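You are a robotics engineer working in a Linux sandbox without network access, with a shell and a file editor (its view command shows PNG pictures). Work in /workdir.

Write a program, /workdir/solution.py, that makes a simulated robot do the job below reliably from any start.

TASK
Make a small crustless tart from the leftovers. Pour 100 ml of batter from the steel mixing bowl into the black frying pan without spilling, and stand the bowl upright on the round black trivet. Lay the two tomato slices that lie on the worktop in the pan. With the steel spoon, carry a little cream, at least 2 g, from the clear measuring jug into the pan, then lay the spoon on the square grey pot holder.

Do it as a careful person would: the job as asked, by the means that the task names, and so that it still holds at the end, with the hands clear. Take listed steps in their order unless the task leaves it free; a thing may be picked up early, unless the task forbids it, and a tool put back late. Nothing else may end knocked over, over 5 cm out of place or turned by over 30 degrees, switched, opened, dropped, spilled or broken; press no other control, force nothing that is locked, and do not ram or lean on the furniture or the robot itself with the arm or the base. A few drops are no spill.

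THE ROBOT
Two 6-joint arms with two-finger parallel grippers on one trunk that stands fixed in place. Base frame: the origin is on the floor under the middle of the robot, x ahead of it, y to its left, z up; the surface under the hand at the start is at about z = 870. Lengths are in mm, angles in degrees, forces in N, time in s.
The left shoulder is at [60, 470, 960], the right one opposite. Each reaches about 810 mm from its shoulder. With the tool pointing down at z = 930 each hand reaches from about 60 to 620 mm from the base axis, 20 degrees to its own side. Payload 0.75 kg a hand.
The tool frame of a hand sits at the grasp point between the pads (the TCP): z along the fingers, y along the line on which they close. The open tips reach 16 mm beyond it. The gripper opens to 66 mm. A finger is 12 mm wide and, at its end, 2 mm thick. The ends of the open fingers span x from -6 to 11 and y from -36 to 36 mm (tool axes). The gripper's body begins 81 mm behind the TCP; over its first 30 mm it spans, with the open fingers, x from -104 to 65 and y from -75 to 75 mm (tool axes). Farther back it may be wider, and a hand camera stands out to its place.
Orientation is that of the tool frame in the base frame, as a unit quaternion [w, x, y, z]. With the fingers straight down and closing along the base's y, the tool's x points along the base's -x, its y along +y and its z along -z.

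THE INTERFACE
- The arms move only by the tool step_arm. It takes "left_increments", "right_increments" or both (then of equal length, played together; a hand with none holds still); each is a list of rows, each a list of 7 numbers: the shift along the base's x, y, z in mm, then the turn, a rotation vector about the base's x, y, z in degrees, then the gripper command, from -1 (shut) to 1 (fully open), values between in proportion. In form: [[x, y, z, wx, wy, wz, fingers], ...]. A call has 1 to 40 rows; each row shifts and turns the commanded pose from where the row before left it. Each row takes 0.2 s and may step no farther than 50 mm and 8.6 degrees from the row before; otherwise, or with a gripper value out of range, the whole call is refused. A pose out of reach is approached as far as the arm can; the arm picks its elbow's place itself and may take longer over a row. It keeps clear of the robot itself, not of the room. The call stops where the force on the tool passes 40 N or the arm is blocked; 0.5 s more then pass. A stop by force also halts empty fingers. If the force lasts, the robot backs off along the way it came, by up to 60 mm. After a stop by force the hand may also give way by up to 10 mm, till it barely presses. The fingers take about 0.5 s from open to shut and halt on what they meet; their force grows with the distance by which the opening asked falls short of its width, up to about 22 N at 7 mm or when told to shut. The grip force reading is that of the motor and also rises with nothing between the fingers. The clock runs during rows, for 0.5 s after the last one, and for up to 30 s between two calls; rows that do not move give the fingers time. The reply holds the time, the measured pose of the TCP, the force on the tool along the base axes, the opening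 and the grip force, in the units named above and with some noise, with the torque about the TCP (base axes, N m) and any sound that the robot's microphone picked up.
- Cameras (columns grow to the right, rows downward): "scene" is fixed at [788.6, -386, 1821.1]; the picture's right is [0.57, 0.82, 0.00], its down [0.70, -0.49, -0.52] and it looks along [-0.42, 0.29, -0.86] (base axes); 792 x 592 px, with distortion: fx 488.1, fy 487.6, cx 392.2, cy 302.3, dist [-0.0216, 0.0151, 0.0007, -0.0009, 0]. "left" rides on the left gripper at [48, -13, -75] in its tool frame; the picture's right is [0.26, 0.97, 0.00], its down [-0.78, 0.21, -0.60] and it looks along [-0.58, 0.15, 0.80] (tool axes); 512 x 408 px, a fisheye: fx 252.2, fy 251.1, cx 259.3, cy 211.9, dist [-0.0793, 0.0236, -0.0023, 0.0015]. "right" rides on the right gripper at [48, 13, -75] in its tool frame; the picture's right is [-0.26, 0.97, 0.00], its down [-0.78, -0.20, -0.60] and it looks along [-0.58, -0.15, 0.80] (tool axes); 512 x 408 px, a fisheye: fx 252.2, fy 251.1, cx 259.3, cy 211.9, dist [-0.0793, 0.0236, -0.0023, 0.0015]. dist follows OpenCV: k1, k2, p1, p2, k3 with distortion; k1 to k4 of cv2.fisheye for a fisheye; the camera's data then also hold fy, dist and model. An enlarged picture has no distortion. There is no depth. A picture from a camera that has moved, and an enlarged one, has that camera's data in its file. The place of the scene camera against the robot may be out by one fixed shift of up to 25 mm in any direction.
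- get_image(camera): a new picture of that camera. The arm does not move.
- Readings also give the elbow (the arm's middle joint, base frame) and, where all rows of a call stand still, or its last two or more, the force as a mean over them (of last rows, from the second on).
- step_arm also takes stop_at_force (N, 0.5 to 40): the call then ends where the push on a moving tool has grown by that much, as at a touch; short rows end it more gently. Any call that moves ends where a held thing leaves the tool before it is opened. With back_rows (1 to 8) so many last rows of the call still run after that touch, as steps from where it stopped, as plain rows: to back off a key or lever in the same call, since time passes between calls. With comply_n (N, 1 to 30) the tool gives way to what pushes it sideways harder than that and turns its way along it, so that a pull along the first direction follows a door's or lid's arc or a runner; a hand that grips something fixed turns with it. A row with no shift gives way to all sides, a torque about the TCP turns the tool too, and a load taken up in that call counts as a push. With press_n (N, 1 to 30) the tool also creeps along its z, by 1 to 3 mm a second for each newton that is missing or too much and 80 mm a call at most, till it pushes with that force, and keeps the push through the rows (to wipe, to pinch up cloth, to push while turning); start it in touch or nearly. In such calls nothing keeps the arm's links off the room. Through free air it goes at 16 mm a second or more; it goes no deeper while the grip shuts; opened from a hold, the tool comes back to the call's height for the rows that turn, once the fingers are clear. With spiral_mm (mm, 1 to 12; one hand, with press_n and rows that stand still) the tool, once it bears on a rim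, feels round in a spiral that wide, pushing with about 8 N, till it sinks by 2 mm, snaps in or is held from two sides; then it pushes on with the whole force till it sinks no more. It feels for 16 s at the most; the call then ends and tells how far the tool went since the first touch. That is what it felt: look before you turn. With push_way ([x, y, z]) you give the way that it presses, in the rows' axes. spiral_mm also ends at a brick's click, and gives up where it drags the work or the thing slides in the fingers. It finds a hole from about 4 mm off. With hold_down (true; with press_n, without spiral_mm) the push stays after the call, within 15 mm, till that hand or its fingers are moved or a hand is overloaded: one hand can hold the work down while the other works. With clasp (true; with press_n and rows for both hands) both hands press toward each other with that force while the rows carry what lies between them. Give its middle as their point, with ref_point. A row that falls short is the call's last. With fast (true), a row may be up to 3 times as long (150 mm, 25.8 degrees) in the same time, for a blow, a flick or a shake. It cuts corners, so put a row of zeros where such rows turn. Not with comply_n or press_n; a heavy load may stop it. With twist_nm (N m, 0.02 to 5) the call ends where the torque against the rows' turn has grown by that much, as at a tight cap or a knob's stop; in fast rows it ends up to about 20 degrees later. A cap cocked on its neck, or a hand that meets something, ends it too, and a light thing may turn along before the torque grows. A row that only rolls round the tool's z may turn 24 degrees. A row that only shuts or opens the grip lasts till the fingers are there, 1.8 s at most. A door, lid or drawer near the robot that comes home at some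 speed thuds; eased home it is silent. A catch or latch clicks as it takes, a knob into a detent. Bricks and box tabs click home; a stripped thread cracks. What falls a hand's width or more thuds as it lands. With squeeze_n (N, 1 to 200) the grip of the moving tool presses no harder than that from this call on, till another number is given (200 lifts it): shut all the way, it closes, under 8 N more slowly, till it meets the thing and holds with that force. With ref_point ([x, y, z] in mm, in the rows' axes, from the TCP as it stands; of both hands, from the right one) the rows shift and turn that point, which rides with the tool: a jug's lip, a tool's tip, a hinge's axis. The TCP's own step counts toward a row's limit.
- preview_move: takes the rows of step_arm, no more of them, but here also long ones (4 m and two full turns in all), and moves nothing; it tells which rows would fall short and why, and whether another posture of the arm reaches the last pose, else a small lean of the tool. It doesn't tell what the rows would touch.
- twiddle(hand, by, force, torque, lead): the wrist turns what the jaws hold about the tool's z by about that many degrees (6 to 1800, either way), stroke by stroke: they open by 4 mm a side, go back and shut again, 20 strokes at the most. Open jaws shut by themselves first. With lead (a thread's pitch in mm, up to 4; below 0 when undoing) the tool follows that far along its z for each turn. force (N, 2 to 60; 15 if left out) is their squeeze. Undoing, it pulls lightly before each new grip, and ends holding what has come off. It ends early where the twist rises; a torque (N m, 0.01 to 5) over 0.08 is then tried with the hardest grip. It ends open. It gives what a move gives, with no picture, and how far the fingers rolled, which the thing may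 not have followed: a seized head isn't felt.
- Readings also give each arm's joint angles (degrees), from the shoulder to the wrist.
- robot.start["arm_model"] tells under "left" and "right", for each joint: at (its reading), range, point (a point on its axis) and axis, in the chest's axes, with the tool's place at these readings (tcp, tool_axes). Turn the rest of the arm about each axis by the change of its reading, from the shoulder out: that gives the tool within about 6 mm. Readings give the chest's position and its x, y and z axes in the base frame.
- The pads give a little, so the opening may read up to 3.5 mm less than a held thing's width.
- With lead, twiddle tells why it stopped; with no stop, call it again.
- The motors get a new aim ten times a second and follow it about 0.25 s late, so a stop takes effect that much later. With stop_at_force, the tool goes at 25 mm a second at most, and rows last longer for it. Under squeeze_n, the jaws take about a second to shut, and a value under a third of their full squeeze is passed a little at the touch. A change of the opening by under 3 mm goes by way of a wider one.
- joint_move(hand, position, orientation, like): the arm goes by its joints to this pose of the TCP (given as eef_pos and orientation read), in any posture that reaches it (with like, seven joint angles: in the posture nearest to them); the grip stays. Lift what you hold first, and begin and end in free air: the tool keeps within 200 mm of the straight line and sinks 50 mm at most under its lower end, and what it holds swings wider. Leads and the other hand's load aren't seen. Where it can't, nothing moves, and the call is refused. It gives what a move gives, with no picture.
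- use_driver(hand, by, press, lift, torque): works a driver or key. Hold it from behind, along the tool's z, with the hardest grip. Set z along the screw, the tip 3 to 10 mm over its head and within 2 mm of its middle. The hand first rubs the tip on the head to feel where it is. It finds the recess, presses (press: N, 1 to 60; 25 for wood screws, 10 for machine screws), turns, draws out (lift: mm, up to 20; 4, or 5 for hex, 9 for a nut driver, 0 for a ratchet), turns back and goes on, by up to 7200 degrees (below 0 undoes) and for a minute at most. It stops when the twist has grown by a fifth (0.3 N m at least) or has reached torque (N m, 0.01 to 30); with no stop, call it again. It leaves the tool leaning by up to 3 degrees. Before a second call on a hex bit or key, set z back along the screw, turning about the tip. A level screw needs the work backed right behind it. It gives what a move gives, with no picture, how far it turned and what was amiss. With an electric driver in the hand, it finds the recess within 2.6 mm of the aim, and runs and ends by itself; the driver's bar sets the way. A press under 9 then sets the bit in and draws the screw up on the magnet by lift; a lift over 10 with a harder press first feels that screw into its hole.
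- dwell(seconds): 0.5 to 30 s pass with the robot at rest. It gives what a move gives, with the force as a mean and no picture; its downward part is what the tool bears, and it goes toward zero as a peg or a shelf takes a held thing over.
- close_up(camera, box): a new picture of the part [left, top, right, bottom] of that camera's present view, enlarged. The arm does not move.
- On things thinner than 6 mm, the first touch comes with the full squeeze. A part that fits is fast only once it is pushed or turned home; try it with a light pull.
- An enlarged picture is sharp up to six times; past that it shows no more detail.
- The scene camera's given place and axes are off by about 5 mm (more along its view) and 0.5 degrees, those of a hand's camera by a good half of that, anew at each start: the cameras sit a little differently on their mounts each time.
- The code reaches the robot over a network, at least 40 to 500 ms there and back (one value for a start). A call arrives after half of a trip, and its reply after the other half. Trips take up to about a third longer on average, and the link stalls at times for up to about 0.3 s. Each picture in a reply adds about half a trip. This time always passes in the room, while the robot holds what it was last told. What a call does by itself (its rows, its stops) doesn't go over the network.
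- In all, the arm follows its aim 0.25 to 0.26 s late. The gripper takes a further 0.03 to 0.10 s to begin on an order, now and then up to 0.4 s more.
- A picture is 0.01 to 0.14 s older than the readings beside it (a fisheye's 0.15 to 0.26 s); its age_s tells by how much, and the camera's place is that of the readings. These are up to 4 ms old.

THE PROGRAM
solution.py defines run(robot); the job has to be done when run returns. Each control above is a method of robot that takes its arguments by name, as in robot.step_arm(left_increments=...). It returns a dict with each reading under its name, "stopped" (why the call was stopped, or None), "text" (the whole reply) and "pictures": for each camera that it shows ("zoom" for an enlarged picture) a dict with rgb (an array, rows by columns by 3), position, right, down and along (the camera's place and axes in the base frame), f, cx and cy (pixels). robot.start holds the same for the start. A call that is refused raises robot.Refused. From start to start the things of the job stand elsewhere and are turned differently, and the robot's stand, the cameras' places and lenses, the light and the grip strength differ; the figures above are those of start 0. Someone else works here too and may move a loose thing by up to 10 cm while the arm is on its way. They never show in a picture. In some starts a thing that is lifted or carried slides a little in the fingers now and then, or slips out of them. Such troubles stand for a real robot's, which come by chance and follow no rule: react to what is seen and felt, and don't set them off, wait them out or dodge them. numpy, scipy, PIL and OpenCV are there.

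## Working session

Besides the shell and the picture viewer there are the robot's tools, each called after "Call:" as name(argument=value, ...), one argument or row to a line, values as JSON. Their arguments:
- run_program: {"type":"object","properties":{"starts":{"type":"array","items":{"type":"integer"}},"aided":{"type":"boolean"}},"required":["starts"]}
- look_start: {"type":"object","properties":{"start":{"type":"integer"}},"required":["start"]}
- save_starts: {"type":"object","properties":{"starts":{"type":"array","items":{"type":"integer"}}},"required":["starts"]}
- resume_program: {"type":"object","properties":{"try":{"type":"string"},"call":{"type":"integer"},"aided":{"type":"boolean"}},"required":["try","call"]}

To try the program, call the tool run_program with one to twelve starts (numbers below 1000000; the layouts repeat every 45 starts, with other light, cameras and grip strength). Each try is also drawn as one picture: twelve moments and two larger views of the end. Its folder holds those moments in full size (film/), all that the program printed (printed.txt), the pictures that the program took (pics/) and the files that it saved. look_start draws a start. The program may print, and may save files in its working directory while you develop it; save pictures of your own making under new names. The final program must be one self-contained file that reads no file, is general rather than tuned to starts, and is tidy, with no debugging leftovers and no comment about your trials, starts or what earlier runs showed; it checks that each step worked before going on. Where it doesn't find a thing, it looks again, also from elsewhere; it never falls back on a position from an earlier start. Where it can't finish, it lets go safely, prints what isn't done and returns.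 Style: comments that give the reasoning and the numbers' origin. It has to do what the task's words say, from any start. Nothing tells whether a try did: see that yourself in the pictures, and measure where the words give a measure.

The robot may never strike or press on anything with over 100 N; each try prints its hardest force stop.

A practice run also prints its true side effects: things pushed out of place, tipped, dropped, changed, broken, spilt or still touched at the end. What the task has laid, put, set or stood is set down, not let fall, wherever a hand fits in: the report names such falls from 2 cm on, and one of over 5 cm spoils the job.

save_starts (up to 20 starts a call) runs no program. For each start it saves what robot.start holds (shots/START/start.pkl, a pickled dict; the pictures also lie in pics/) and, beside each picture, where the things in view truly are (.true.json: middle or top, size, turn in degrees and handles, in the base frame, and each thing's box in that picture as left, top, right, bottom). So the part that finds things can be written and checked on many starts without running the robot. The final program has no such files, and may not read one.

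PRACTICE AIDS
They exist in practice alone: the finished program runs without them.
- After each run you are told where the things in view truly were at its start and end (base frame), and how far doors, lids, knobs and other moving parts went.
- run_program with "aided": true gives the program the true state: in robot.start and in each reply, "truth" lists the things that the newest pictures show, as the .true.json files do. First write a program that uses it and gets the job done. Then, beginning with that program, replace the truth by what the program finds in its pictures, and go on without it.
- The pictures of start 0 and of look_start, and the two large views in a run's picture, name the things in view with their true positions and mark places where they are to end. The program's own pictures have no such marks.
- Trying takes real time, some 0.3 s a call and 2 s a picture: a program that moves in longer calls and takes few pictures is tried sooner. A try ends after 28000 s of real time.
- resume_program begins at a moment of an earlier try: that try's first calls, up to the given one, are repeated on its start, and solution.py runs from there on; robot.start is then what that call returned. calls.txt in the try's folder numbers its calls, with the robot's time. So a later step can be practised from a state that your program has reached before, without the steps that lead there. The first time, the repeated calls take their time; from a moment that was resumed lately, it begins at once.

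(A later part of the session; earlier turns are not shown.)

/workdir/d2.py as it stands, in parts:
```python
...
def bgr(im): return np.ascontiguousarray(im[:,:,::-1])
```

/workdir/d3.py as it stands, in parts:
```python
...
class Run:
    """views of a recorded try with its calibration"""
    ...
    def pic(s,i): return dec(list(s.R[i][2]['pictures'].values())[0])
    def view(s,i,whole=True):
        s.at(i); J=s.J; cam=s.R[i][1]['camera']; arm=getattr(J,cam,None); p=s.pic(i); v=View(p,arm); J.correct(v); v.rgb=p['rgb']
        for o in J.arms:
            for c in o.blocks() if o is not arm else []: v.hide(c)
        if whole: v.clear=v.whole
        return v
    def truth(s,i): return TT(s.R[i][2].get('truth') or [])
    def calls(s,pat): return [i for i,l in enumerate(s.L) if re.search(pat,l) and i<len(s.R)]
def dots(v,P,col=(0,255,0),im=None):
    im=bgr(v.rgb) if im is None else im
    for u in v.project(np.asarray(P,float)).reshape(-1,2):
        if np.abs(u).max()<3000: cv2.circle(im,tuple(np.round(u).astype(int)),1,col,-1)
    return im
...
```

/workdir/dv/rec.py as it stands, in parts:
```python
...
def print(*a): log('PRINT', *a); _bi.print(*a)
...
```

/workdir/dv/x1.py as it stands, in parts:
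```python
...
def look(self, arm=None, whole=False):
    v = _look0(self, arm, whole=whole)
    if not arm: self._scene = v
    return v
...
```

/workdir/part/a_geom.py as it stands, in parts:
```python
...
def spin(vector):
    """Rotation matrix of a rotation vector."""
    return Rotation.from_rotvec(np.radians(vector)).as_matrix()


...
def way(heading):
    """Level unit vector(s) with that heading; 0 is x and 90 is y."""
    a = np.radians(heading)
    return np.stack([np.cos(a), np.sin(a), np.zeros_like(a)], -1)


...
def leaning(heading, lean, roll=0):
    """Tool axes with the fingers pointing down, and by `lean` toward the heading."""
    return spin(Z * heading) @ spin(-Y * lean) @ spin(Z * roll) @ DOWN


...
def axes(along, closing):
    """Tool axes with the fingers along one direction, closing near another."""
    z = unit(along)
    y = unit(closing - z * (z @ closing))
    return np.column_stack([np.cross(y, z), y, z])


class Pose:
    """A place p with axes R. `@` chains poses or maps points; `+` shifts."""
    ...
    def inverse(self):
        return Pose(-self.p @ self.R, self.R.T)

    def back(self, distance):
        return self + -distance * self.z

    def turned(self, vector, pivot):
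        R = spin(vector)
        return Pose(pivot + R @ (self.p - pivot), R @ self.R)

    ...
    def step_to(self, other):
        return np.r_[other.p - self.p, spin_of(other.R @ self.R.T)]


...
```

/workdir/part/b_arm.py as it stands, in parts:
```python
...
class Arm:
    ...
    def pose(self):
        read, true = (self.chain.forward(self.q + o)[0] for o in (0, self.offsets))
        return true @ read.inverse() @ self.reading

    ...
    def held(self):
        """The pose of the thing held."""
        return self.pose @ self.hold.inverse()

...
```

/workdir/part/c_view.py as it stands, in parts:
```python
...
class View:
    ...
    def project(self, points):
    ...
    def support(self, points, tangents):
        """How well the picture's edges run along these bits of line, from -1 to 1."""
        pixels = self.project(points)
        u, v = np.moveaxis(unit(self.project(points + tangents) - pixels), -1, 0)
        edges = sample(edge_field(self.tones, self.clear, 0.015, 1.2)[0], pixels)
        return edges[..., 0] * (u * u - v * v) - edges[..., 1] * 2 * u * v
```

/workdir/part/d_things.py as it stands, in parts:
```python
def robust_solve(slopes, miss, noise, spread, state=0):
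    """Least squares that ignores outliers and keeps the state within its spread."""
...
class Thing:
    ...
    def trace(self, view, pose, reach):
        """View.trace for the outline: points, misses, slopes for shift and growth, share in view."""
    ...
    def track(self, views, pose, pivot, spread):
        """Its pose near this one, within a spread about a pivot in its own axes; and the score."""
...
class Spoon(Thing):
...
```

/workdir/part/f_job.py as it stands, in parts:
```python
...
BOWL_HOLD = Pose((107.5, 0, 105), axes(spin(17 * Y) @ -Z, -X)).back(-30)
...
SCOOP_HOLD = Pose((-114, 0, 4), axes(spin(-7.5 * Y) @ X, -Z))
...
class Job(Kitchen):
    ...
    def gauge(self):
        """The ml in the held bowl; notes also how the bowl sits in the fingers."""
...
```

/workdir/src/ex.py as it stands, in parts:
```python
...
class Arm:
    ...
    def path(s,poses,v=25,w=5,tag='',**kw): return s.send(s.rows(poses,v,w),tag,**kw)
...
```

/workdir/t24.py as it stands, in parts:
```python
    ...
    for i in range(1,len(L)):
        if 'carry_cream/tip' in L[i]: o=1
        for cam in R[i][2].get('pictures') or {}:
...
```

View /workdir/v/a.png

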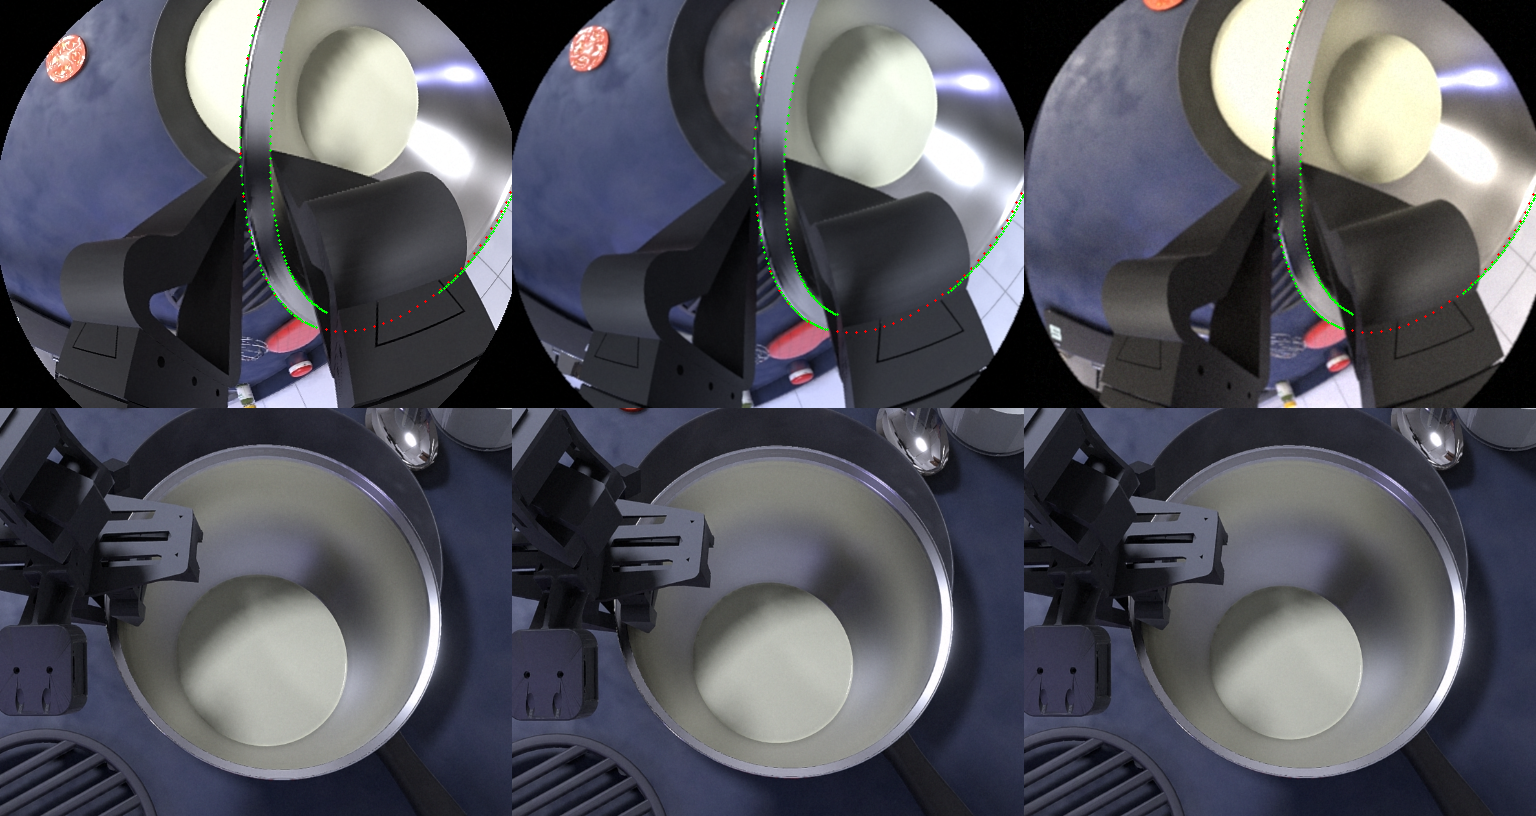

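```bash
cd /workdir; export OMP_NUM_THREADS=1; cat > t27.py <<'E'
from d3 import *
def seat(self, view, pose, spread, starts):
    tool=view.arm.pose
    outer,inner=way(np.r_[np.linspace(-42,28,60),np.linspace(105,150,30)]),way(np.linspace(-25,28,50))
    rim=np.vstack([self.radius*outer+Z*self.height, self.FLANGE[0]*inner+Z*self.FLANGE[1]]); out=np.vstack([outer,inner])@pose.R.T
    def slipped(state): return pose.turned(tool.R @ state[3:6], tool.back(30).p) + tool.R @ state[:3]
    def fit(s):
        state=np.r_[0,0,0,s]*1.
        for reach in (10,8,5,3,3):
            line=slipped(state)@rim
            moves=np.stack([slipped(state+0.1*e)@rim-line for e in np.eye(6)],-1)/0.1
            found,miss,gain=view.trace(line,out,None,reach)
            state+=robust_solve(np.einsum('ni,nij->nj',gain,moves[found]),miss,reach/4,spread,state)
        return (np.abs(miss)<1.2).sum(),state
    n,state=max(map(fit,starts),key=lambda x:x[0])
    return slipped(state),n,state
if not os.path.exists('g.pkl'):
  G={}
  for d in sorted(glob.glob('runs/04[34]_*')):
    if d.endswith('3_start122'): continue
    r=Run(d[5:]); J=r.J; a=J.right; a.hold=BOWL_HOLD; G[d]=[]
    for i in r.calls('gauge/look.*right')[:5]:
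        v=r.view(i); vol,p=J.bowl.gauge(v)
        if vol is None: continue
        h=p.inverse()@a.pose; t=a.pose.back(30); 
        if G[d]: print(d[5:],(t.inverse()@a.held@a.hold.back(30)).step_to(t.inverse()@p@a.hold.back(30)))
        a.hold=h; G[d].append((i,vol,h.p,h.R))
        if len(G[d])>2: break
  pickle.dump(G,open('g.pkl','wb'))
G=pickle.load(open('g.pkl','rb')); RR={d:Run(d[5:]) for d in G}
for sp in ([.5,.5,1.5,3,3,4],[.3,.3,.3,2,3,4],[1,1,1,10,10,10],[.2,1,.2,10,10,10]):
  E=[]
  for d,g in G.items():
    r=RR[d]; J=r.J; a=J.right
    for (i,_,p,R),(k,_,p2,R2) in zip(g,g[1:]):
        a.hold=Pose(p,R); v=r.view(i); A=seat(J.bowl,v,a.held,np.array(sp),[(0,0,0)])[0]; corr=A.inverse()@a.held; hA=A.inverse()@a.pose
        v=r.view(k); B,n,st=seat(J.bowl,v,a.pose@hA.inverse(),np.array(sp),[(0,0,0),(0,0,4),(0,0,-4)])
        E.append(Pose(p2,R2).step_to((B@corr).inverse()@a.pose)[3])
  print(sp,np.array(E),np.mean(E).round(2),np.std(E).round(2))
E
python t27.py
```

```text
043_start101 [-0.  -0.3  0.3 -0.5  0.1 -0. ]
043_start101 [-0.  -0.   0.4 -0.1  0.4  0.4]
043_start104 [ 0.   0.3 -0.7  0.7  2.5  0.5]
043_start104 [ 0.  -0.2  0.4 -0.3 -0.   0.3]
043_start107 [ 0.1 -0.1  0.  -0.4 -0.3 -0.1]
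043_start107 [-0.   0.3 -0.3  0.1 -0.   0. ]
043_start110 [-0.2 -1.8 -0.7 -3.1  3.1 -3.3]
043_start110 [-0.  -0.1  0.4 -0.6  0.9 -0.8]
043_start113 [ 0.   0.   0.  -0.5  0.8 -0.2]
043_start113 [ 0.  -0.7  0.3 -0.2  0.4  0.3]
043_start118 [ 0.1 -0.1 -0.4  0.  -0.   0.1]
043_start118 [ 0.1  0.  -0.1  0.  -0.1 -0.2]
043_start125 [-0.2 -1.2 -0.4 -3.2  2.9 -3.8]
043_start125 [ 0.  -0.6 -0.3 -0.2  0.  -0.3]
043_start129 [ 0.1  0.2 -0.4 -0.2 -0.  -0.2]
043_start129 [ 0.  -0.2  0.1 -0.3  0.4 -0.1]
043_start133 [-0.5 -1.7 -0.5 -3.   3.6 -4.1]
043_start133 [ 0.   0.2 -0.3 -0.2  0.3 -0.1]
043_start136 [ 0.  -0.1 -0.7 -0.7  0.7 -0.6]
043_start136 [-0.  -0.1  0.4 -0.2  1.2  0.4]
043_start139 [-0.1 -0.3 -1.3  0.   3.6 -0. ]
043_start139 [ 0.   0.3 -0.1 -0.2  0.1 -0.2]
044_start110 [-0.2 -1.  -0.3 -2.1  2.3 -2.1]
044_start110 [ 0.1  0.8 -0.6  1.6  3.8  1.3]
044_start113 [ 0.  -0.1  0.1 -0.5  0.8 -0. ]
044_start113 [-0.  -0.2 -0.  -0.   0.5  0.3]
044_start122 [ 0.1  0.2 -0.6  0.9  3.5  1. ]
044_start122 [ 0.3  0.5 -0.   0.6  1.8  0.8]
044_start124 [ 0.   0.4 -1.   0.8  1.8 -1. ]
044_start124 [-0.  -0.3  0.1 -0.1  0.2  0.4]
044_start125 [-0.1 -2.  -0.5 -3.5  3.  -4.4]
044_start125 [-0.  -0.2 -0.  -0.3  0.1 -0.1]
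044_start126 [ 0.   0.1 -0.2 -0.1 -0.1 -0.3]
044_start126 [-0.  -0.3  0.3 -0.2  0.1  0.4]
044_start130 [ 0.  -0.3 -0.4 -0.3  0.2 -0.2]
044_start130 [ 0.1  0.1  0.5 -0.2  0.8  0.3]
044_start136 [ 0.  -0.7 -0.3 -1.   1.  -0.7]
044_start136 [-0.  -0.   0.2 -0.1  0.7  0.5]
044_start138 [ 0.   0.5 -0.4  0.6  0.2 -1.2]
044_start138 [ 0.   0.2 -0.   0.  -0.1  0.1]
044_start139 [ 0.   0.1  0.  -0.3 -0.1 -0.2]
044_start139 [ 0.   0.4 -0.2  0.1  0.2 -0.2]
044_start149 [-0.  -0.1  0.5  0.3  1.  -0.3]
044_start149 [-0.1  0.1  1.3  0.8  1.9  0.7]
044_start150 [-0.  -0.6 -0.4 -1.1  0.9 -1. ]
044_start150 [-0.1 -0.   0.3 -0.2  0.7 -0.1]
[0.5, 0.5, 1.5, 3, 3, 4] [ 0.6 -1.2  0.3  0.1  0.8 -0.1  0.3  0.   1.2 -0.3  0.1  0.1 -0.1  0.3  0.6  0.5 -0.1  0.2  0.8 -1.2  0.6  0.1  0.   0.3  0.8 -1.   0.1 -0.6  0.9 -0.6  0.2  0.4  1.   0.1  0.2 -0.9  0.5 -0.5  1.1
 -0.1  0.9 -0.1  0.6  0.1  0.5 -0.6] 0.15 0.58
[0.3, 0.3, 0.3, 2, 3, 4] [ 0.4 -0.9  0.1 -0.1  0.6 -0.2 -0.3 -0.   0.8 -0.  -0.   0.  -0.2  0.5  0.3  0.3 -0.7  0.2  0.5 -1.  -0.2 -0.  -0.3  0.2  0.7 -1.   0.1 -0.5  0.3 -0.5 -0.2 -0.1  0.6 -0.1  0.2 -0.9  0.1 -0.5  0.6
  0.   0.6 -0.   0.6  0.3  0.1 -0.4] 0.0 0.45
[1, 1, 1, 10, 10, 10] [ 0.6 -1.2  0.4 -0.1  0.9 -0.2  0.4  0.1  1.1 -0.4  0.   0.  -0.1  0.3  0.6  0.4 -0.   0.1  0.8 -1.2  0.5  0.   0.1  0.3  0.8 -1.   0.1 -0.6  1.  -0.8  0.2  0.4  1.1  0.1  0.2 -0.9  0.5 -0.6  1.2
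 -0.   1.1 -0.1  0.6  0.2  0.4 -0.6] 0.15 0.59
[0.2, 1, 0.2, 10, 10, 10] [ 0.4 -0.7  0.   0.   0.5 -0.1 -0.   0.   0.6  0.1  0.  -0.2 -0.2  0.3  0.4  0.2 -0.3  0.2  0.3 -1.  -0.1 -0.  -0.2  0.2  0.5 -0.7  0.1 -0.5  0.2 -0.4  0.1 -0.1  0.6  0.  -0.1 -0.7  0.1 -0.5  0.5
 -0.   0.7 -0.1  0.6  0.4  0.1 -0.3] 0.02 0.38
```

```bash
cd /workdir; for s in 110 124 125 126 136 138 139 150; do echo "== $s"; awk '/^#/{n=$1; w=$3} /HELD spoon/{sub(/ HELD jug.*/,""); sub(/HELD spoon err/,""); gsub(/carry_cream\//,"",w); gsub(/\/look/,"",w); if(c++<9) print n,w,$0} /PRINT Trouble/{if(c>0&&c<10)print n,substr($0,1,90)}' runs/044_start$s/log.txt; done
```

```text
== 110
#579 pass_spoon/check_spoon [-3.4 -5. -0.7] yaw 35/37.0 tilt 14/25
#588 PRINT Trouble: the left arm can't reach [ 248. 89. 1175.].
#594 locate [ -6.1 -2.7 -10. ] yaw 35/34.0 tilt 15/12
#598 locate [-3.1 -4.9 -7.6] yaw 77/76.0 tilt 11/9
#602 approach/locate [-3.5 -4.4 -8.1] yaw 77/76.0 tilt 12/9
#628 check_spoon [-6.2 -3.5 -8.1] yaw 77/74.0 tilt 12/9
#645 scoop [-9.2 -6.6 -4.2] yaw 77/72.0 tilt 49/46
#660 scoop [-9.2 -6.2 -4.3] yaw 77/71.0 tilt 49/46
#686 lay_spoon/pass_spoon/check_spoon [-12.4 8.1 -10.1] yaw 35/28.0 tilt 15/13
#702 lay_spoon/locate [-4.9 -3.4 -8.3] yaw 35/35.0 tilt 15/13
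== 124
#250 pass_spoon/check_spoon [-1.4 -5. 0.1] yaw 34/35.0 tilt 14/16
#261 locate [-2.6 -3.3 -9.9] yaw 34/35.0 tilt 14/12
#266 locate [ -2.8 -7.8 -10.9] yaw 82/79.0 tilt 12/9
#271 approach/locate [ -2.4 -7.8 -10.8] yaw 82/79.0 tilt 12/9
#293 check_spoon [ -2.8 -8.2 -10.7] yaw 82/79.0 tilt 12/9
#310 scoop [ 0. -13. -5.5] yaw 83/80.0 tilt 49/45
#313 PRINT Trouble: the right arm was stopped in row 5 (right hand): the held thing left the to
#381 PRINT Trouble: the spoon can't be found.
#422 PRINT Trouble: the spoon can't be found.
#463 PRINT Trouble: the spoon can't be found.
#504 PRINT Trouble: the spoon can't be found.
#545 PRINT Trouble: the spoon can't be found.
#586 PRINT Trouble: the spoon can't be found.
#627 PRINT Trouble: the spoon can't be found.
== 125
#504 pass_spoon/check_spoon [-2.6 -4.1 -0.5] yaw 35/37.0 tilt 15/21
#515 PRINT Trouble: the left arm can't reach [ 250. 87. 1171.].
#521 locate [-3.4 -3.6 -9.4] yaw 35/36.0 tilt 16/13
#543 locate [ -3.8 -1.9 -10. ] yaw 35/36.0 tilt 16/12
#543 PRINT Trouble: the frying pan can't be found.
#545 locate [-3.6 -2. -9.8] yaw 35/35.0 tilt 15/12
#567 locate [-4.4 -1.9 -9.2] yaw 35/35.0 tilt 15/12
#567 PRINT Trouble: the frying pan can't be found.
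#569 locate [-4.3 -2. -9.2] yaw 35/35.0 tilt 15/12
#591 locate [-0.4 -6.6 -9.6] yaw 35/38.0 tilt 15/12
#591 PRINT Trouble: the frying pan can't be found.
#599 lay_spoon/pass_spoon/check_spoon [-1.4 -4.6 -9.8] yaw 35/36.0 tilt 15/12
#610 lay_spoon/locate [-1.1 -2.4 -8.7] yaw 35/35.0 tilt 15/12
== 126
#249 pass_spoon/check_spoon [-2.4 -6.4 -2.3] yaw 34/37.0 tilt 14/25
#260 locate [-5.4 -4.5 -7. ] yaw 34/35.0 tilt 15/12
#265 locate [-1.8 -5.3 -8.8] yaw 87/87.0 tilt 12/9
#272 approach/locate [-1.8 -4.7 -8.6] yaw 87/87.0 tilt 12/9
#300 check_spoon [-4.3 -5. -8.1] yaw 87/86.0 tilt 12/9
#317 scoop [-5.5 -9.2 -3.9] yaw 88/85.0 tilt 49/46
#332 scoop [-3.6 -9.6 -3.9] yaw 88/86.0 tilt 49/46
#335 PRINT Trouble: the controller broke the call off; the robot may have moved.
#354 locate [-2.7 -5.9 -7.9] yaw 88/87.0 tilt 14/11
#358 locate [-2.7 -5.9 -7.9] yaw 88/87.0 tilt 14/11
== 136
#478 pass_spoon/check_spoon [-3.3 -7.2 -1.4] yaw 34/37.0 tilt 14/23
#489 locate [ -4.3 -6.1 -10.5] yaw 33/34.0 tilt 15/11
#511 locate [ 2.6 -14.4 -10. ] yaw 34/40.0 tilt 15/12
#513 locate [ 12.6 -10. -9. ] yaw 82/88.0 tilt 11/8
#533 locate [12.1 -9.7 -8.2] yaw 82/88.0 tilt 11/8
#538 approach/locate [12.3 -9.6 -8.8] yaw 82/88.0 tilt 11/8
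#559 check_spoon [12.3 -9.7 -8.8] yaw 82/88.0 tilt 11/8
#576 scoop [ 7.4 -13.4 -2.2] yaw 83/87.0 tilt 49/45
#591 scoop [ 7.2 -13.7 -2.6] yaw 83/87.0 tilt 49/45
== 138
#248 pass_spoon/check_spoon [ 0.6 2. -1.3] yaw 34/35.0 tilt 14/15
#259 locate [-1.3 3.4 -8.4] yaw 34/35.0 tilt 15/13
#264 locate [-6.5 1.7 -8.6] yaw 82/83.0 tilt 11/10
#269 approach/locate [-7.3 1.4 -8. ] yaw 82/83.0 tilt 11/10
#295 check_spoon [-7.1 2.2 -7.6] yaw 82/82.0 tilt 11/10
#312 scoop [-9.8 -3.6 -9.8] yaw 83/81.0 tilt 49/47
#327 scoop [-8.5 -3.9 -9.9] yaw 83/82.0 tilt 49/47
#360 lay_spoon/pass_spoon/check_spoon [-19.9 58.2 -11.2] yaw 35/0.0 tilt 15/12
#371 PRINT Trouble: an opening of 0.0 mm is no hold on the spoon.
#382 lay_spoon/pass_spoon/check_spoon [-19. 67.6 -12.2] yaw 34/-5.0 tilt 15/12
#394 PRINT Trouble: an opening of 0.0 mm is no hold on the spoon.
== 139
#503 pass_spoon/check_spoon [-8.9 -6.9 0.7] yaw 35/37.0 tilt 15/17
#514 locate [-11.2 -7. -10.4] yaw 35/36.0 tilt 15/11
#536 locate [165.5 -16.3 -29. ] yaw 36/137.0 tilt 15/8
#536 PRINT Trouble: the frying pan can't be found.
#538 locate [166. -16.7 -29.1] yaw 36/137.0 tilt 15/8
#560 locate [167.8 -15.7 -30.2] yaw 35/138.0 tilt 15/8
#560 PRINT Trouble: the frying pan can't be found.
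#562 locate [166.9 -15.8 -30.2] yaw 35/138.0 tilt 15/8
#584 locate [168.4 -14.9 -30.5] yaw 35/138.0 tilt 15/8
#584 PRINT Trouble: the frying pan can't be found.
#586 locate [167.5 -14.9 -30.5] yaw 35/138.0 tilt 15/8
#608 locate [168.1 -14.4 -30.7] yaw 35/138.0 tilt 15/8
#608 PRINT Trouble: the frying pan can't be found.
== 150
#567 pass_spoon/check_spoon [ 0.7 -2.7 -1.9] yaw 34/30.0 tilt 14/22
#578 locate [-0.4 -0.8 -8.1] yaw 34/32.0 tilt 14/12
#583 locate [ 0.9 -2.9 -9.9] yaw 77/76.0 tilt 11/8
#588 approach/locate [ 0.8 -3.3 -10.2] yaw 77/77.0 tilt 11/8
#611 check_spoon [ 0.6 -3.5 -10.6] yaw 77/77.0 tilt 11/9
#628 scoop [ 0.1 -9. -6.1] yaw 78/77.0 tilt 49/46
#643 scoop [ 0.4 -8.5 -5.5] yaw 77/76.0 tilt 49/45
#674 lay_spoon/pass_spoon/check_spoon [ 0.6 -4.4 -8.8] yaw 35/35.0 tilt 15/12
#688 lay_spoon/locate [ 1.3 -3.7 -6.4] yaw 35/35.0 tilt 15/12
```

```bash
cd /workdir; export OMP_NUM_THREADS=1; cat > t28.py <<'E'
from d3 import *
ims=[]
for d,cs in (('044_start138',(250,297,362)),('044_start138',(248,295,360))):
    r=Run(d); a=r.J.right; a.hold=SCOOP_HOLD
    for i in cs:
        v=r.view(i); ims.append(cv2.resize(dots(v,a.held@r.J.spoon.outline[::2]) if i not in(250,248) else bgr(v.rgb),(512,400)))
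cv2.imwrite('v/a.png',np.vstack([np.hstack(ims[:3]),np.hstack(ims[3:])]))
E
python t28.py
```

```text
(no output)
```

View /workdir/v/a.png

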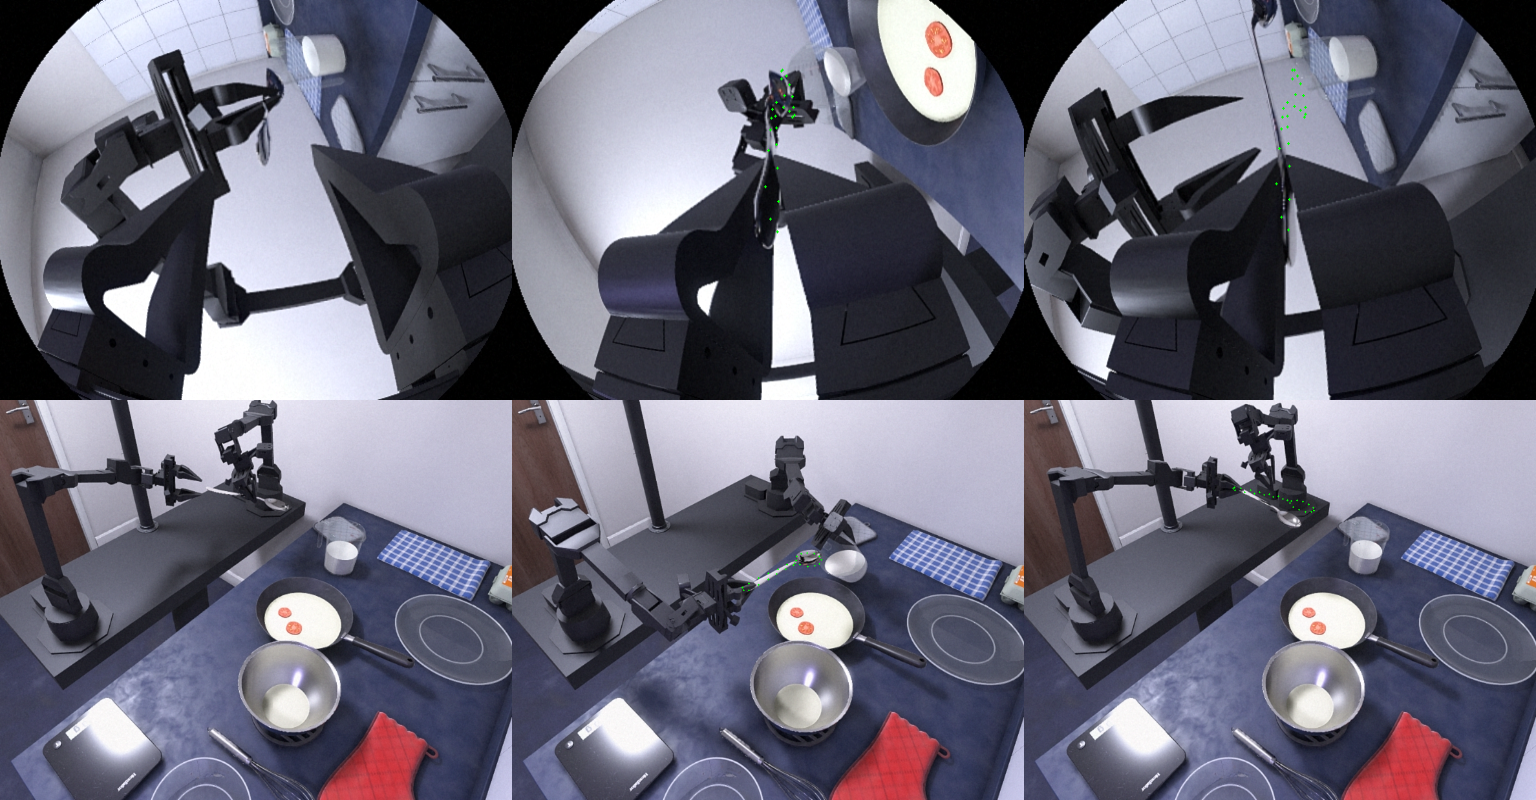

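```bash
cd /workdir; export OMP_NUM_THREADS=1; cat > t29.py <<'E'
from d3 import *
rows=[]
for s in (110,124,126,136,138,150):
    r=Run(f'044_start{s}'); ims=[cv2.resize(bgr(r.pic(i)['rgb']),(200,200),interpolation=cv2.INTER_AREA) for i in r.calls('_zoom')[:6]]
    rows.append(np.hstack((ims+[ims[0]*0]*6)[:6]))
print(r.pic(r.calls('_zoom')[0])['rgb'].shape,{k:v for k,v in r.pic(r.calls('_zoom')[0]).items() if k!='rgb'})
cv2.imwrite('v/a.png',np.vstack(rows))
E
python t29.py; grep -A22 '^#298 ' runs/044_start124/log.txt | cut -c1-210 | sed 's/carry_cream\///'
```

```text
(588, 792, 3) {'position': array([ 485.6, -720.6, 1725.9]), 'right': array([1. , 0.1, 0. ]), 'down': array([ 0. , -0.8, -0.6]), 'along': array([-0. ,  0.6, -0.8]), 'f': 4002.5, 'cx': 200.6, 'cy': 662.3, 'age_s': 0.114}
#298 t415.9 scoop/scoop r6 [ 412. -210.6 1005.6] lag 1,2,1 F 2,-1,6 w1.8
#299 t416.9 scoop/scoop/settle r2 [ 413.4 -201.5 1016.8] lag 1,3,20 F 1,-2,-5 w1.8
#300 t417.8 scoop/scoop/settle r2 [ 414. -199.5 1032.6] lag 0,1,18 F 1,-1,-4 w1.8
#301 t scoop/scoop/check_cream/_zoom ['scene', [384, 230, 464, 310]] [('7.33 times; it has an f, cx and cy of its own', '')]
#302 t421.0 scoop/scoop r12 [ 434.8 -34.9 1032.8] lag 3,2,12 F -13,-12,0 w1.9
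#303 t422.2 scoop/scoop/settle r3 [ 437.7 -22.5 1027.3] lag 1,3,9 F -11,-10,0 w1.8
#304 t423.1 scoop/scoop/settle r2 [ 437.9 -20.7 1016.4] lag 3,1,10 F -12,-7,1 w1.8
#305 t425.9 scoop/scoop r11 [ 417.3 -195.5 1035.8] lag -3,-3,15 F 14,5,0 w1.8
#306 t scoop/scoop/check_cream/_zoom ['scene', [387, 229, 467, 310]] [('7.24 times; it has an f, cx and cy of its own', '')]
#307 t428.7 scoop/scoop r10 [ 421.3 -148.3 1079.2] lag 0,2,8 F -12,-7,0 w1.8
#308 t432.3 scoop/scoop/wait [3]
#309 t scoop/check_cream/_zoom ['scene', [379, 256, 456, 332]] [('7.72 times; it has an f, cx and cy of its own', '')]
#310 t scoop/look/look ['scene']
HELD spoon err[ 0. -13. -5.5] yaw 83/80.0 tilt 49/45 HELD jug err[ 6.2 -4.3 -3.6] yaw -164/-166.0 tilt 47/46
#311 t433.7 scoop/look/look/wait [0.5]
#312 t scoop/look/look ['left']
#313 t435.4 scoop/scoop r8 [ 418.5 -170.5 1039.8] lag -9,-38,-37 F -6,-4,-4 w0.0 STOP stopped in row 5 (right hand): the held thing left the tool; the commanded pose is now the measured one [('stopp
PRINT Trouble: the right arm was stopped in row 5 (right hand): the held thing left the tool; the commanded pose is now the measured one.
#314 t436.2 <genexpr>/recover/grip l1 [ 470.3 163.2 1032.1] lag 1,-1,5 F -1,2,0 w3.2
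#315 t441.6 <genexpr>/recover/put_back/untip l24 [489.5 290.5 997.5] lag 0,1,-1 F 10,-7,8 w3.4
#316 t443.0 <genexpr>/recover/put_back/carry/settle l4 [484.8 291.7 998. ] lag 3,-2,17 F -3,0,-12 w3.2
#317 t444.0 <genexpr>/recover/put_back/carry/settle l2 [ 488.1 291.5 1005.1] lag 2,-4,27 F 1,1,-17 w3.4
#318 t445.0 <genexpr>/recover/put_back/carry/settle l2 [ 487.8 289.8 1014.3] lag 2,-5,28 F 5,-1,-12 w3.4
```

View /workdir/v/a.png

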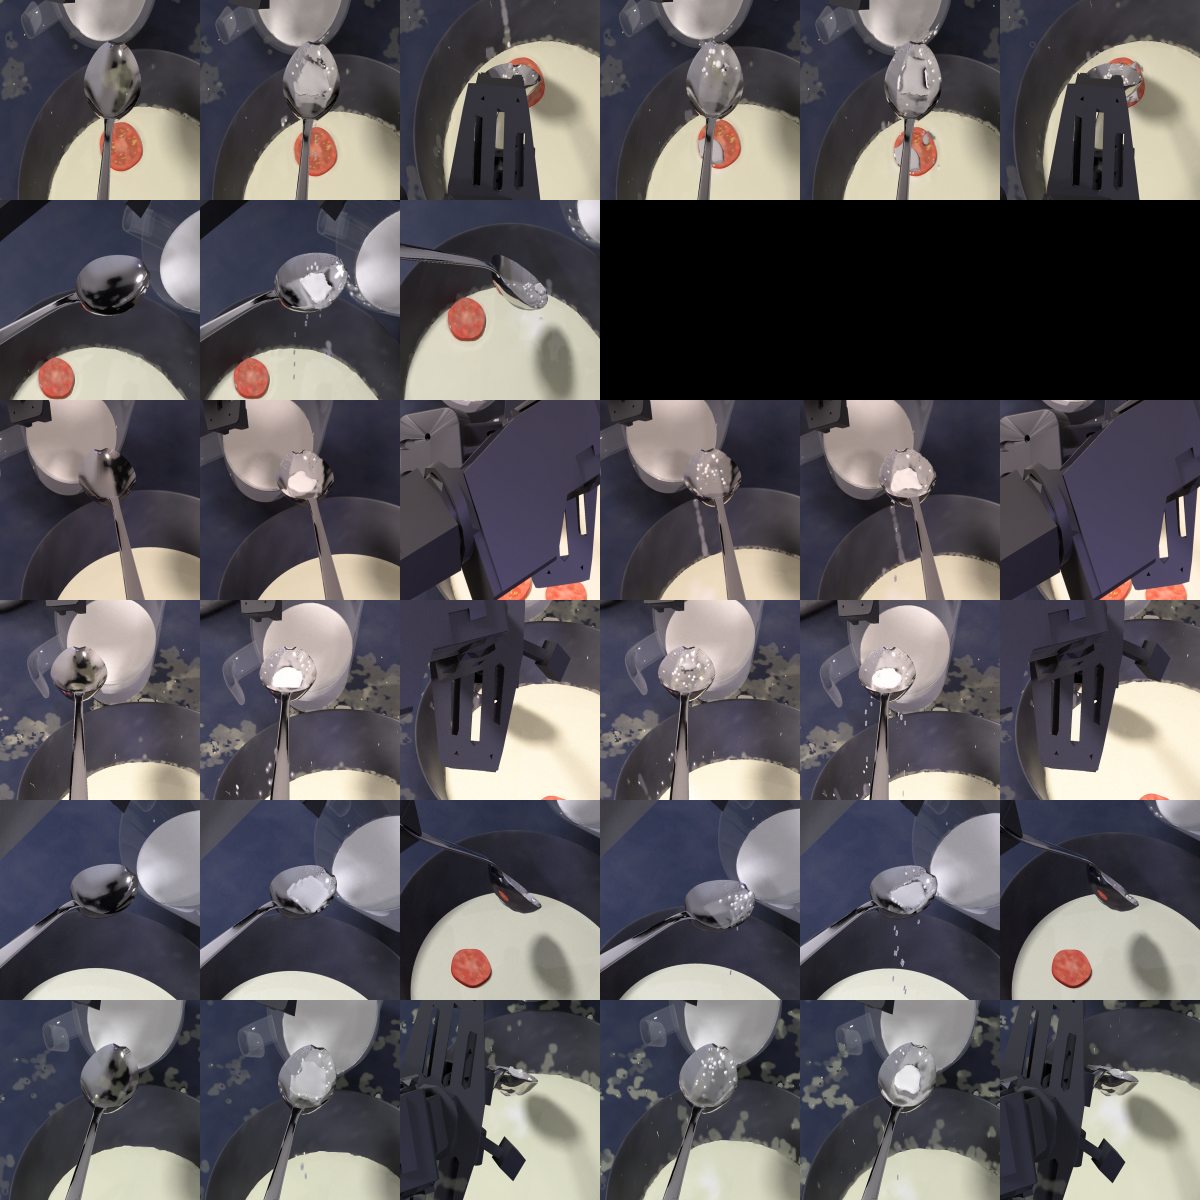

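```bash
cd /workdir; export OMP_NUM_THREADS=1; cat > t30.py <<'E'
from d3 import *
ims=[]
SH=Pose((-114, 0, 4), axes(spin(-4.5 * Y) @ X, -Z))
for s in (110,124,125,126,136,138,139,150):
    r=Run(f'044_start{s}'); J=r.J; sp=J.spoon
    for i in r.calls('check_spoon/look.*scene')[:3]:
        V=[r.view(k) for k in (i,i+2,i+4)]
        if 'carry_cream/pass' in r.L[i]: a=J.left; a.hold=Pose(Spoon.ARCH,leaning(0,40)); S=np.array([6,2,2,10,6,2])
        else: a=J.right; a.hold=SH; S=np.array([5,3,2,2,1.5,20])
        T=r.truth(i)['spoon']; o=''
        if a.width<1 or a.width>10: continue
        for vs in (V[:1],V):
            t=time.time(); p,sc=sp.track(vs,a.held,a.hold.p,S); st=Pose().step_to(a.held.inverse()@p)
            o+=f' | {sc:.2f} turn{st[3:]} sl{a.held.inverse()@(p@a.hold.p)-a.hold.p} y{p.heading-T["yaw"]:.0f} t{p.tilt-T["tilt"]:.0f}'
        print(s,i,a.side[0],o,np.round([v.support(p@sp.outline,sp.tangents@p.R.T).mean()*10 for v in V]))
        if s in(126,138) and a is J.left or s==150 and 'lay' in r.L[i]:
            row=[]
            for v in V:
                c=v.project(p.p[None])[0].astype(int); im=cv2.copyMakeBorder(dots(v,p@sp.outline[::2]),150,150,150,150,0); row.append(cv2.resize(im[c[1]+50:c[1]+250,c[0]+50:c[0]+250],(400,400)))
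            ims.append(np.hstack(row))
print(time.time()-t); cv2.imwrite('v/a.png',np.vstack(ims))
E
python t30.py
```

```text
110 579 l  | 0.54 turn[12.1 -3.5 -0.2] sl[3.  2.1 3.2] y-3 t-9 | 0.87 turn[21.  -2.4  1.5] sl[ 7.4 -0.2  0.4] y-1 t-1 [5. 2. 3.]
110 628 r  | 0.45 turn[-0.7 -0.6 -2.9] sl[ 4.1  1.1 -0.1] y0 t-1 | 0.94 turn[ 0.2 -1.8 -2.5] sl[ 4.9  0.2 -1.4] y1 t-2 [5. 5. 0.]
110 686 r  | 0.62 turn[ 0.9 -0.6 -6.1] sl[3.7 2.7 1.6] y0 t-2 | 1.18 turn[-1.1 -1.6 -5.7] sl[10.5 -2.  -1.2] y1 t-2 [5. 4. 3.]
124 250 l  | 0.61 turn[ 6.7 -0.2  0.9] sl[3.6 1.4 2.4] y0 t-0 | 1.03 turn[-9.9  2.6  1.7] sl[ 4.1  2.7 -1.3] y1 t4 [5. 3. 2.]
124 293 r  | 0.68 turn[ 1.4 -1.2 -1.4] sl[6.7 2.  1.8] y2 t-1 | 1.00 turn[ 0.2 -1.  -1.5] sl[8.3 1.6 3. ] y2 t-1 [7. 3. 0.]
125 504 l  | 0.52 turn[ 9.4 -1.9  0.4] sl[4.8 2.5 2.8] y-2 t-5 | 0.87 turn[10.1 -0.8  1.8] sl[ 8.8  1.8 -0.4] y0 t-4 [4. 3. 2.]
125 599 r  | 0.57 turn[-0.3  0.4  3.9] sl[7.  1.3 1.1] y3 t0 | 1.25 turn[-0.7 -2.2  1.5] sl[ 7.3  0.  -1.8] y0 t-2 [5. 4. 4.]
126 249 l  | 0.55 turn[-29.2   6.6   0.1] sl[10.9  0.1  2. ] y-4 t6 | 0.80 turn[-15.2  13.    0.5] sl[ 2.4 -0.3 -1.5] y-4 t-2 [3. 2. 2.]
126 300 r  | 0.50 turn[ 0.3 -1.5 -1.5] sl[-1.8  0.3  1.1] y-0 t-2 | 0.95 turn[ 1.3 -2.6 -1.6] sl[-0.1  0.9 -2.7] y-0 t-2 [5. 4. 0.]
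126 402 r  | 0.48 turn[ 0.2 -1.1 -1.9] sl[3.8 0.9 0.7] y-1 t-2 | 0.87 turn[ 0.3 -2.  -2.1] sl[ 6.   1.  -1.1] y-1 t-3 [ 5.  4. -0.]
136 478 l  | 0.50 turn[-22.7   4.4  -1.3] sl[ 8.4 -0.4  0.1] y-5 t6 | 0.91 turn[-18.7   4.7  -0.3] sl[ 3.1  0.7 -0.8] y-4 t4 [4. 3. 2.]
136 559 r  | 0.38 turn[ 0.4 -1.7  5.2] sl[4.5 4.7 1.9] y-1 t-1 | 0.59 turn[ 0.1 -1.2  5.6] sl[2.3 3.3 3.5] y-0 t-1 [4. 2. 0.]
136 621 r  | 0.57 turn[ 0.1 -2.6  4. ] sl[ 3.8 -2.2  0.5] y1 t-2 | 1.32 turn[-0.4 -1.9  3.3] sl[6.9 0.7 2.2] y-0 t-1 [5. 3. 5.]
138 248 l  | 0.57 turn[ 3.5 -1.1  0.8] sl[-1.9  0.3  0.4] y0 t-1 | 1.01 turn[ 4.2 -2.  -0.5] sl[ 0.  -0.4 -0.7] y-1 t-2 [5. 2. 3.]
138 295 r  | 0.68 turn[-0.4 -0.2  0.3] sl[-1.7 -2.7 -0.1] y1 t-2 | 1.06 turn[ 1.1 -0.9  0.2] sl[-0.5 -2.8 -1.5] y0 t-2 [7. 4. 0.]
138 360 r  | 0.63 turn[  0.5   0.1 -32.6] sl[-3.4 -0.3  1.7] y1 t0 | 1.34 turn[  1.9  -0.7 -36. ] sl[ 8.   2.5 -0.6] y-2 t-1 [5. 3. 5.]
139 503 l  | 0.53 turn[ 2.1 -0.9  1.6] sl[11.1  0.7  1.8] y-0 t-2 | 0.87 turn[11.1 -0.4  1.2] sl[ 8.2  1.  -0.3] y-0 t1 [4. 3. 2.]
139 615 r  | 0.20 turn[-0.4  0.4 37.5] sl[-6.8  2.1 -0.8] y-65 t4 | 0.57 turn[ 1.1 -0.3 36.2] sl[-8.3  7.2 -2.9] y-66 t4 [2. 3. 1.]
139 634 r  | 0.17 turn[ 1.3 -1.4 37.6] sl[0.3 2.1 1. ] y-65 t3 | 0.63 turn[ 2.7 -4.4 38.8] sl[-6.   1.4 -0.1] y-64 t1 [1. 5. 0.]
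150 567 l  | 0.42 turn[-13.7   6.5  -1. ] sl[ 7.  -1.4 -1. ] y2 t-4 | 0.74 turn[-14.3   8.7  -1.4] sl[ 7.  -1.3  0.2] y1 t-3 [4. 2. 2.]
150 611 r  | 0.51 turn[ 0.4 -1.7 -1.3] sl[ 5.  -1.3  0.1] y-1 t-2 | 0.94 turn[-0.7 -2.8 -2. ] sl[ 4.4  1.5 -3.2] y-2 t-4 [5. 5. 0.]
150 674 r  | 0.55 turn[-0.4 -0.6  1.8] sl[ 8.  -0.7 -0.2] y2 t-1 | 1.29 turn[ 0.8 -1.4 -0.4] sl[ 9.1  2.4 -0.4] y-0 t-1 [5. 3. 5.]
0.4247548580169678
```

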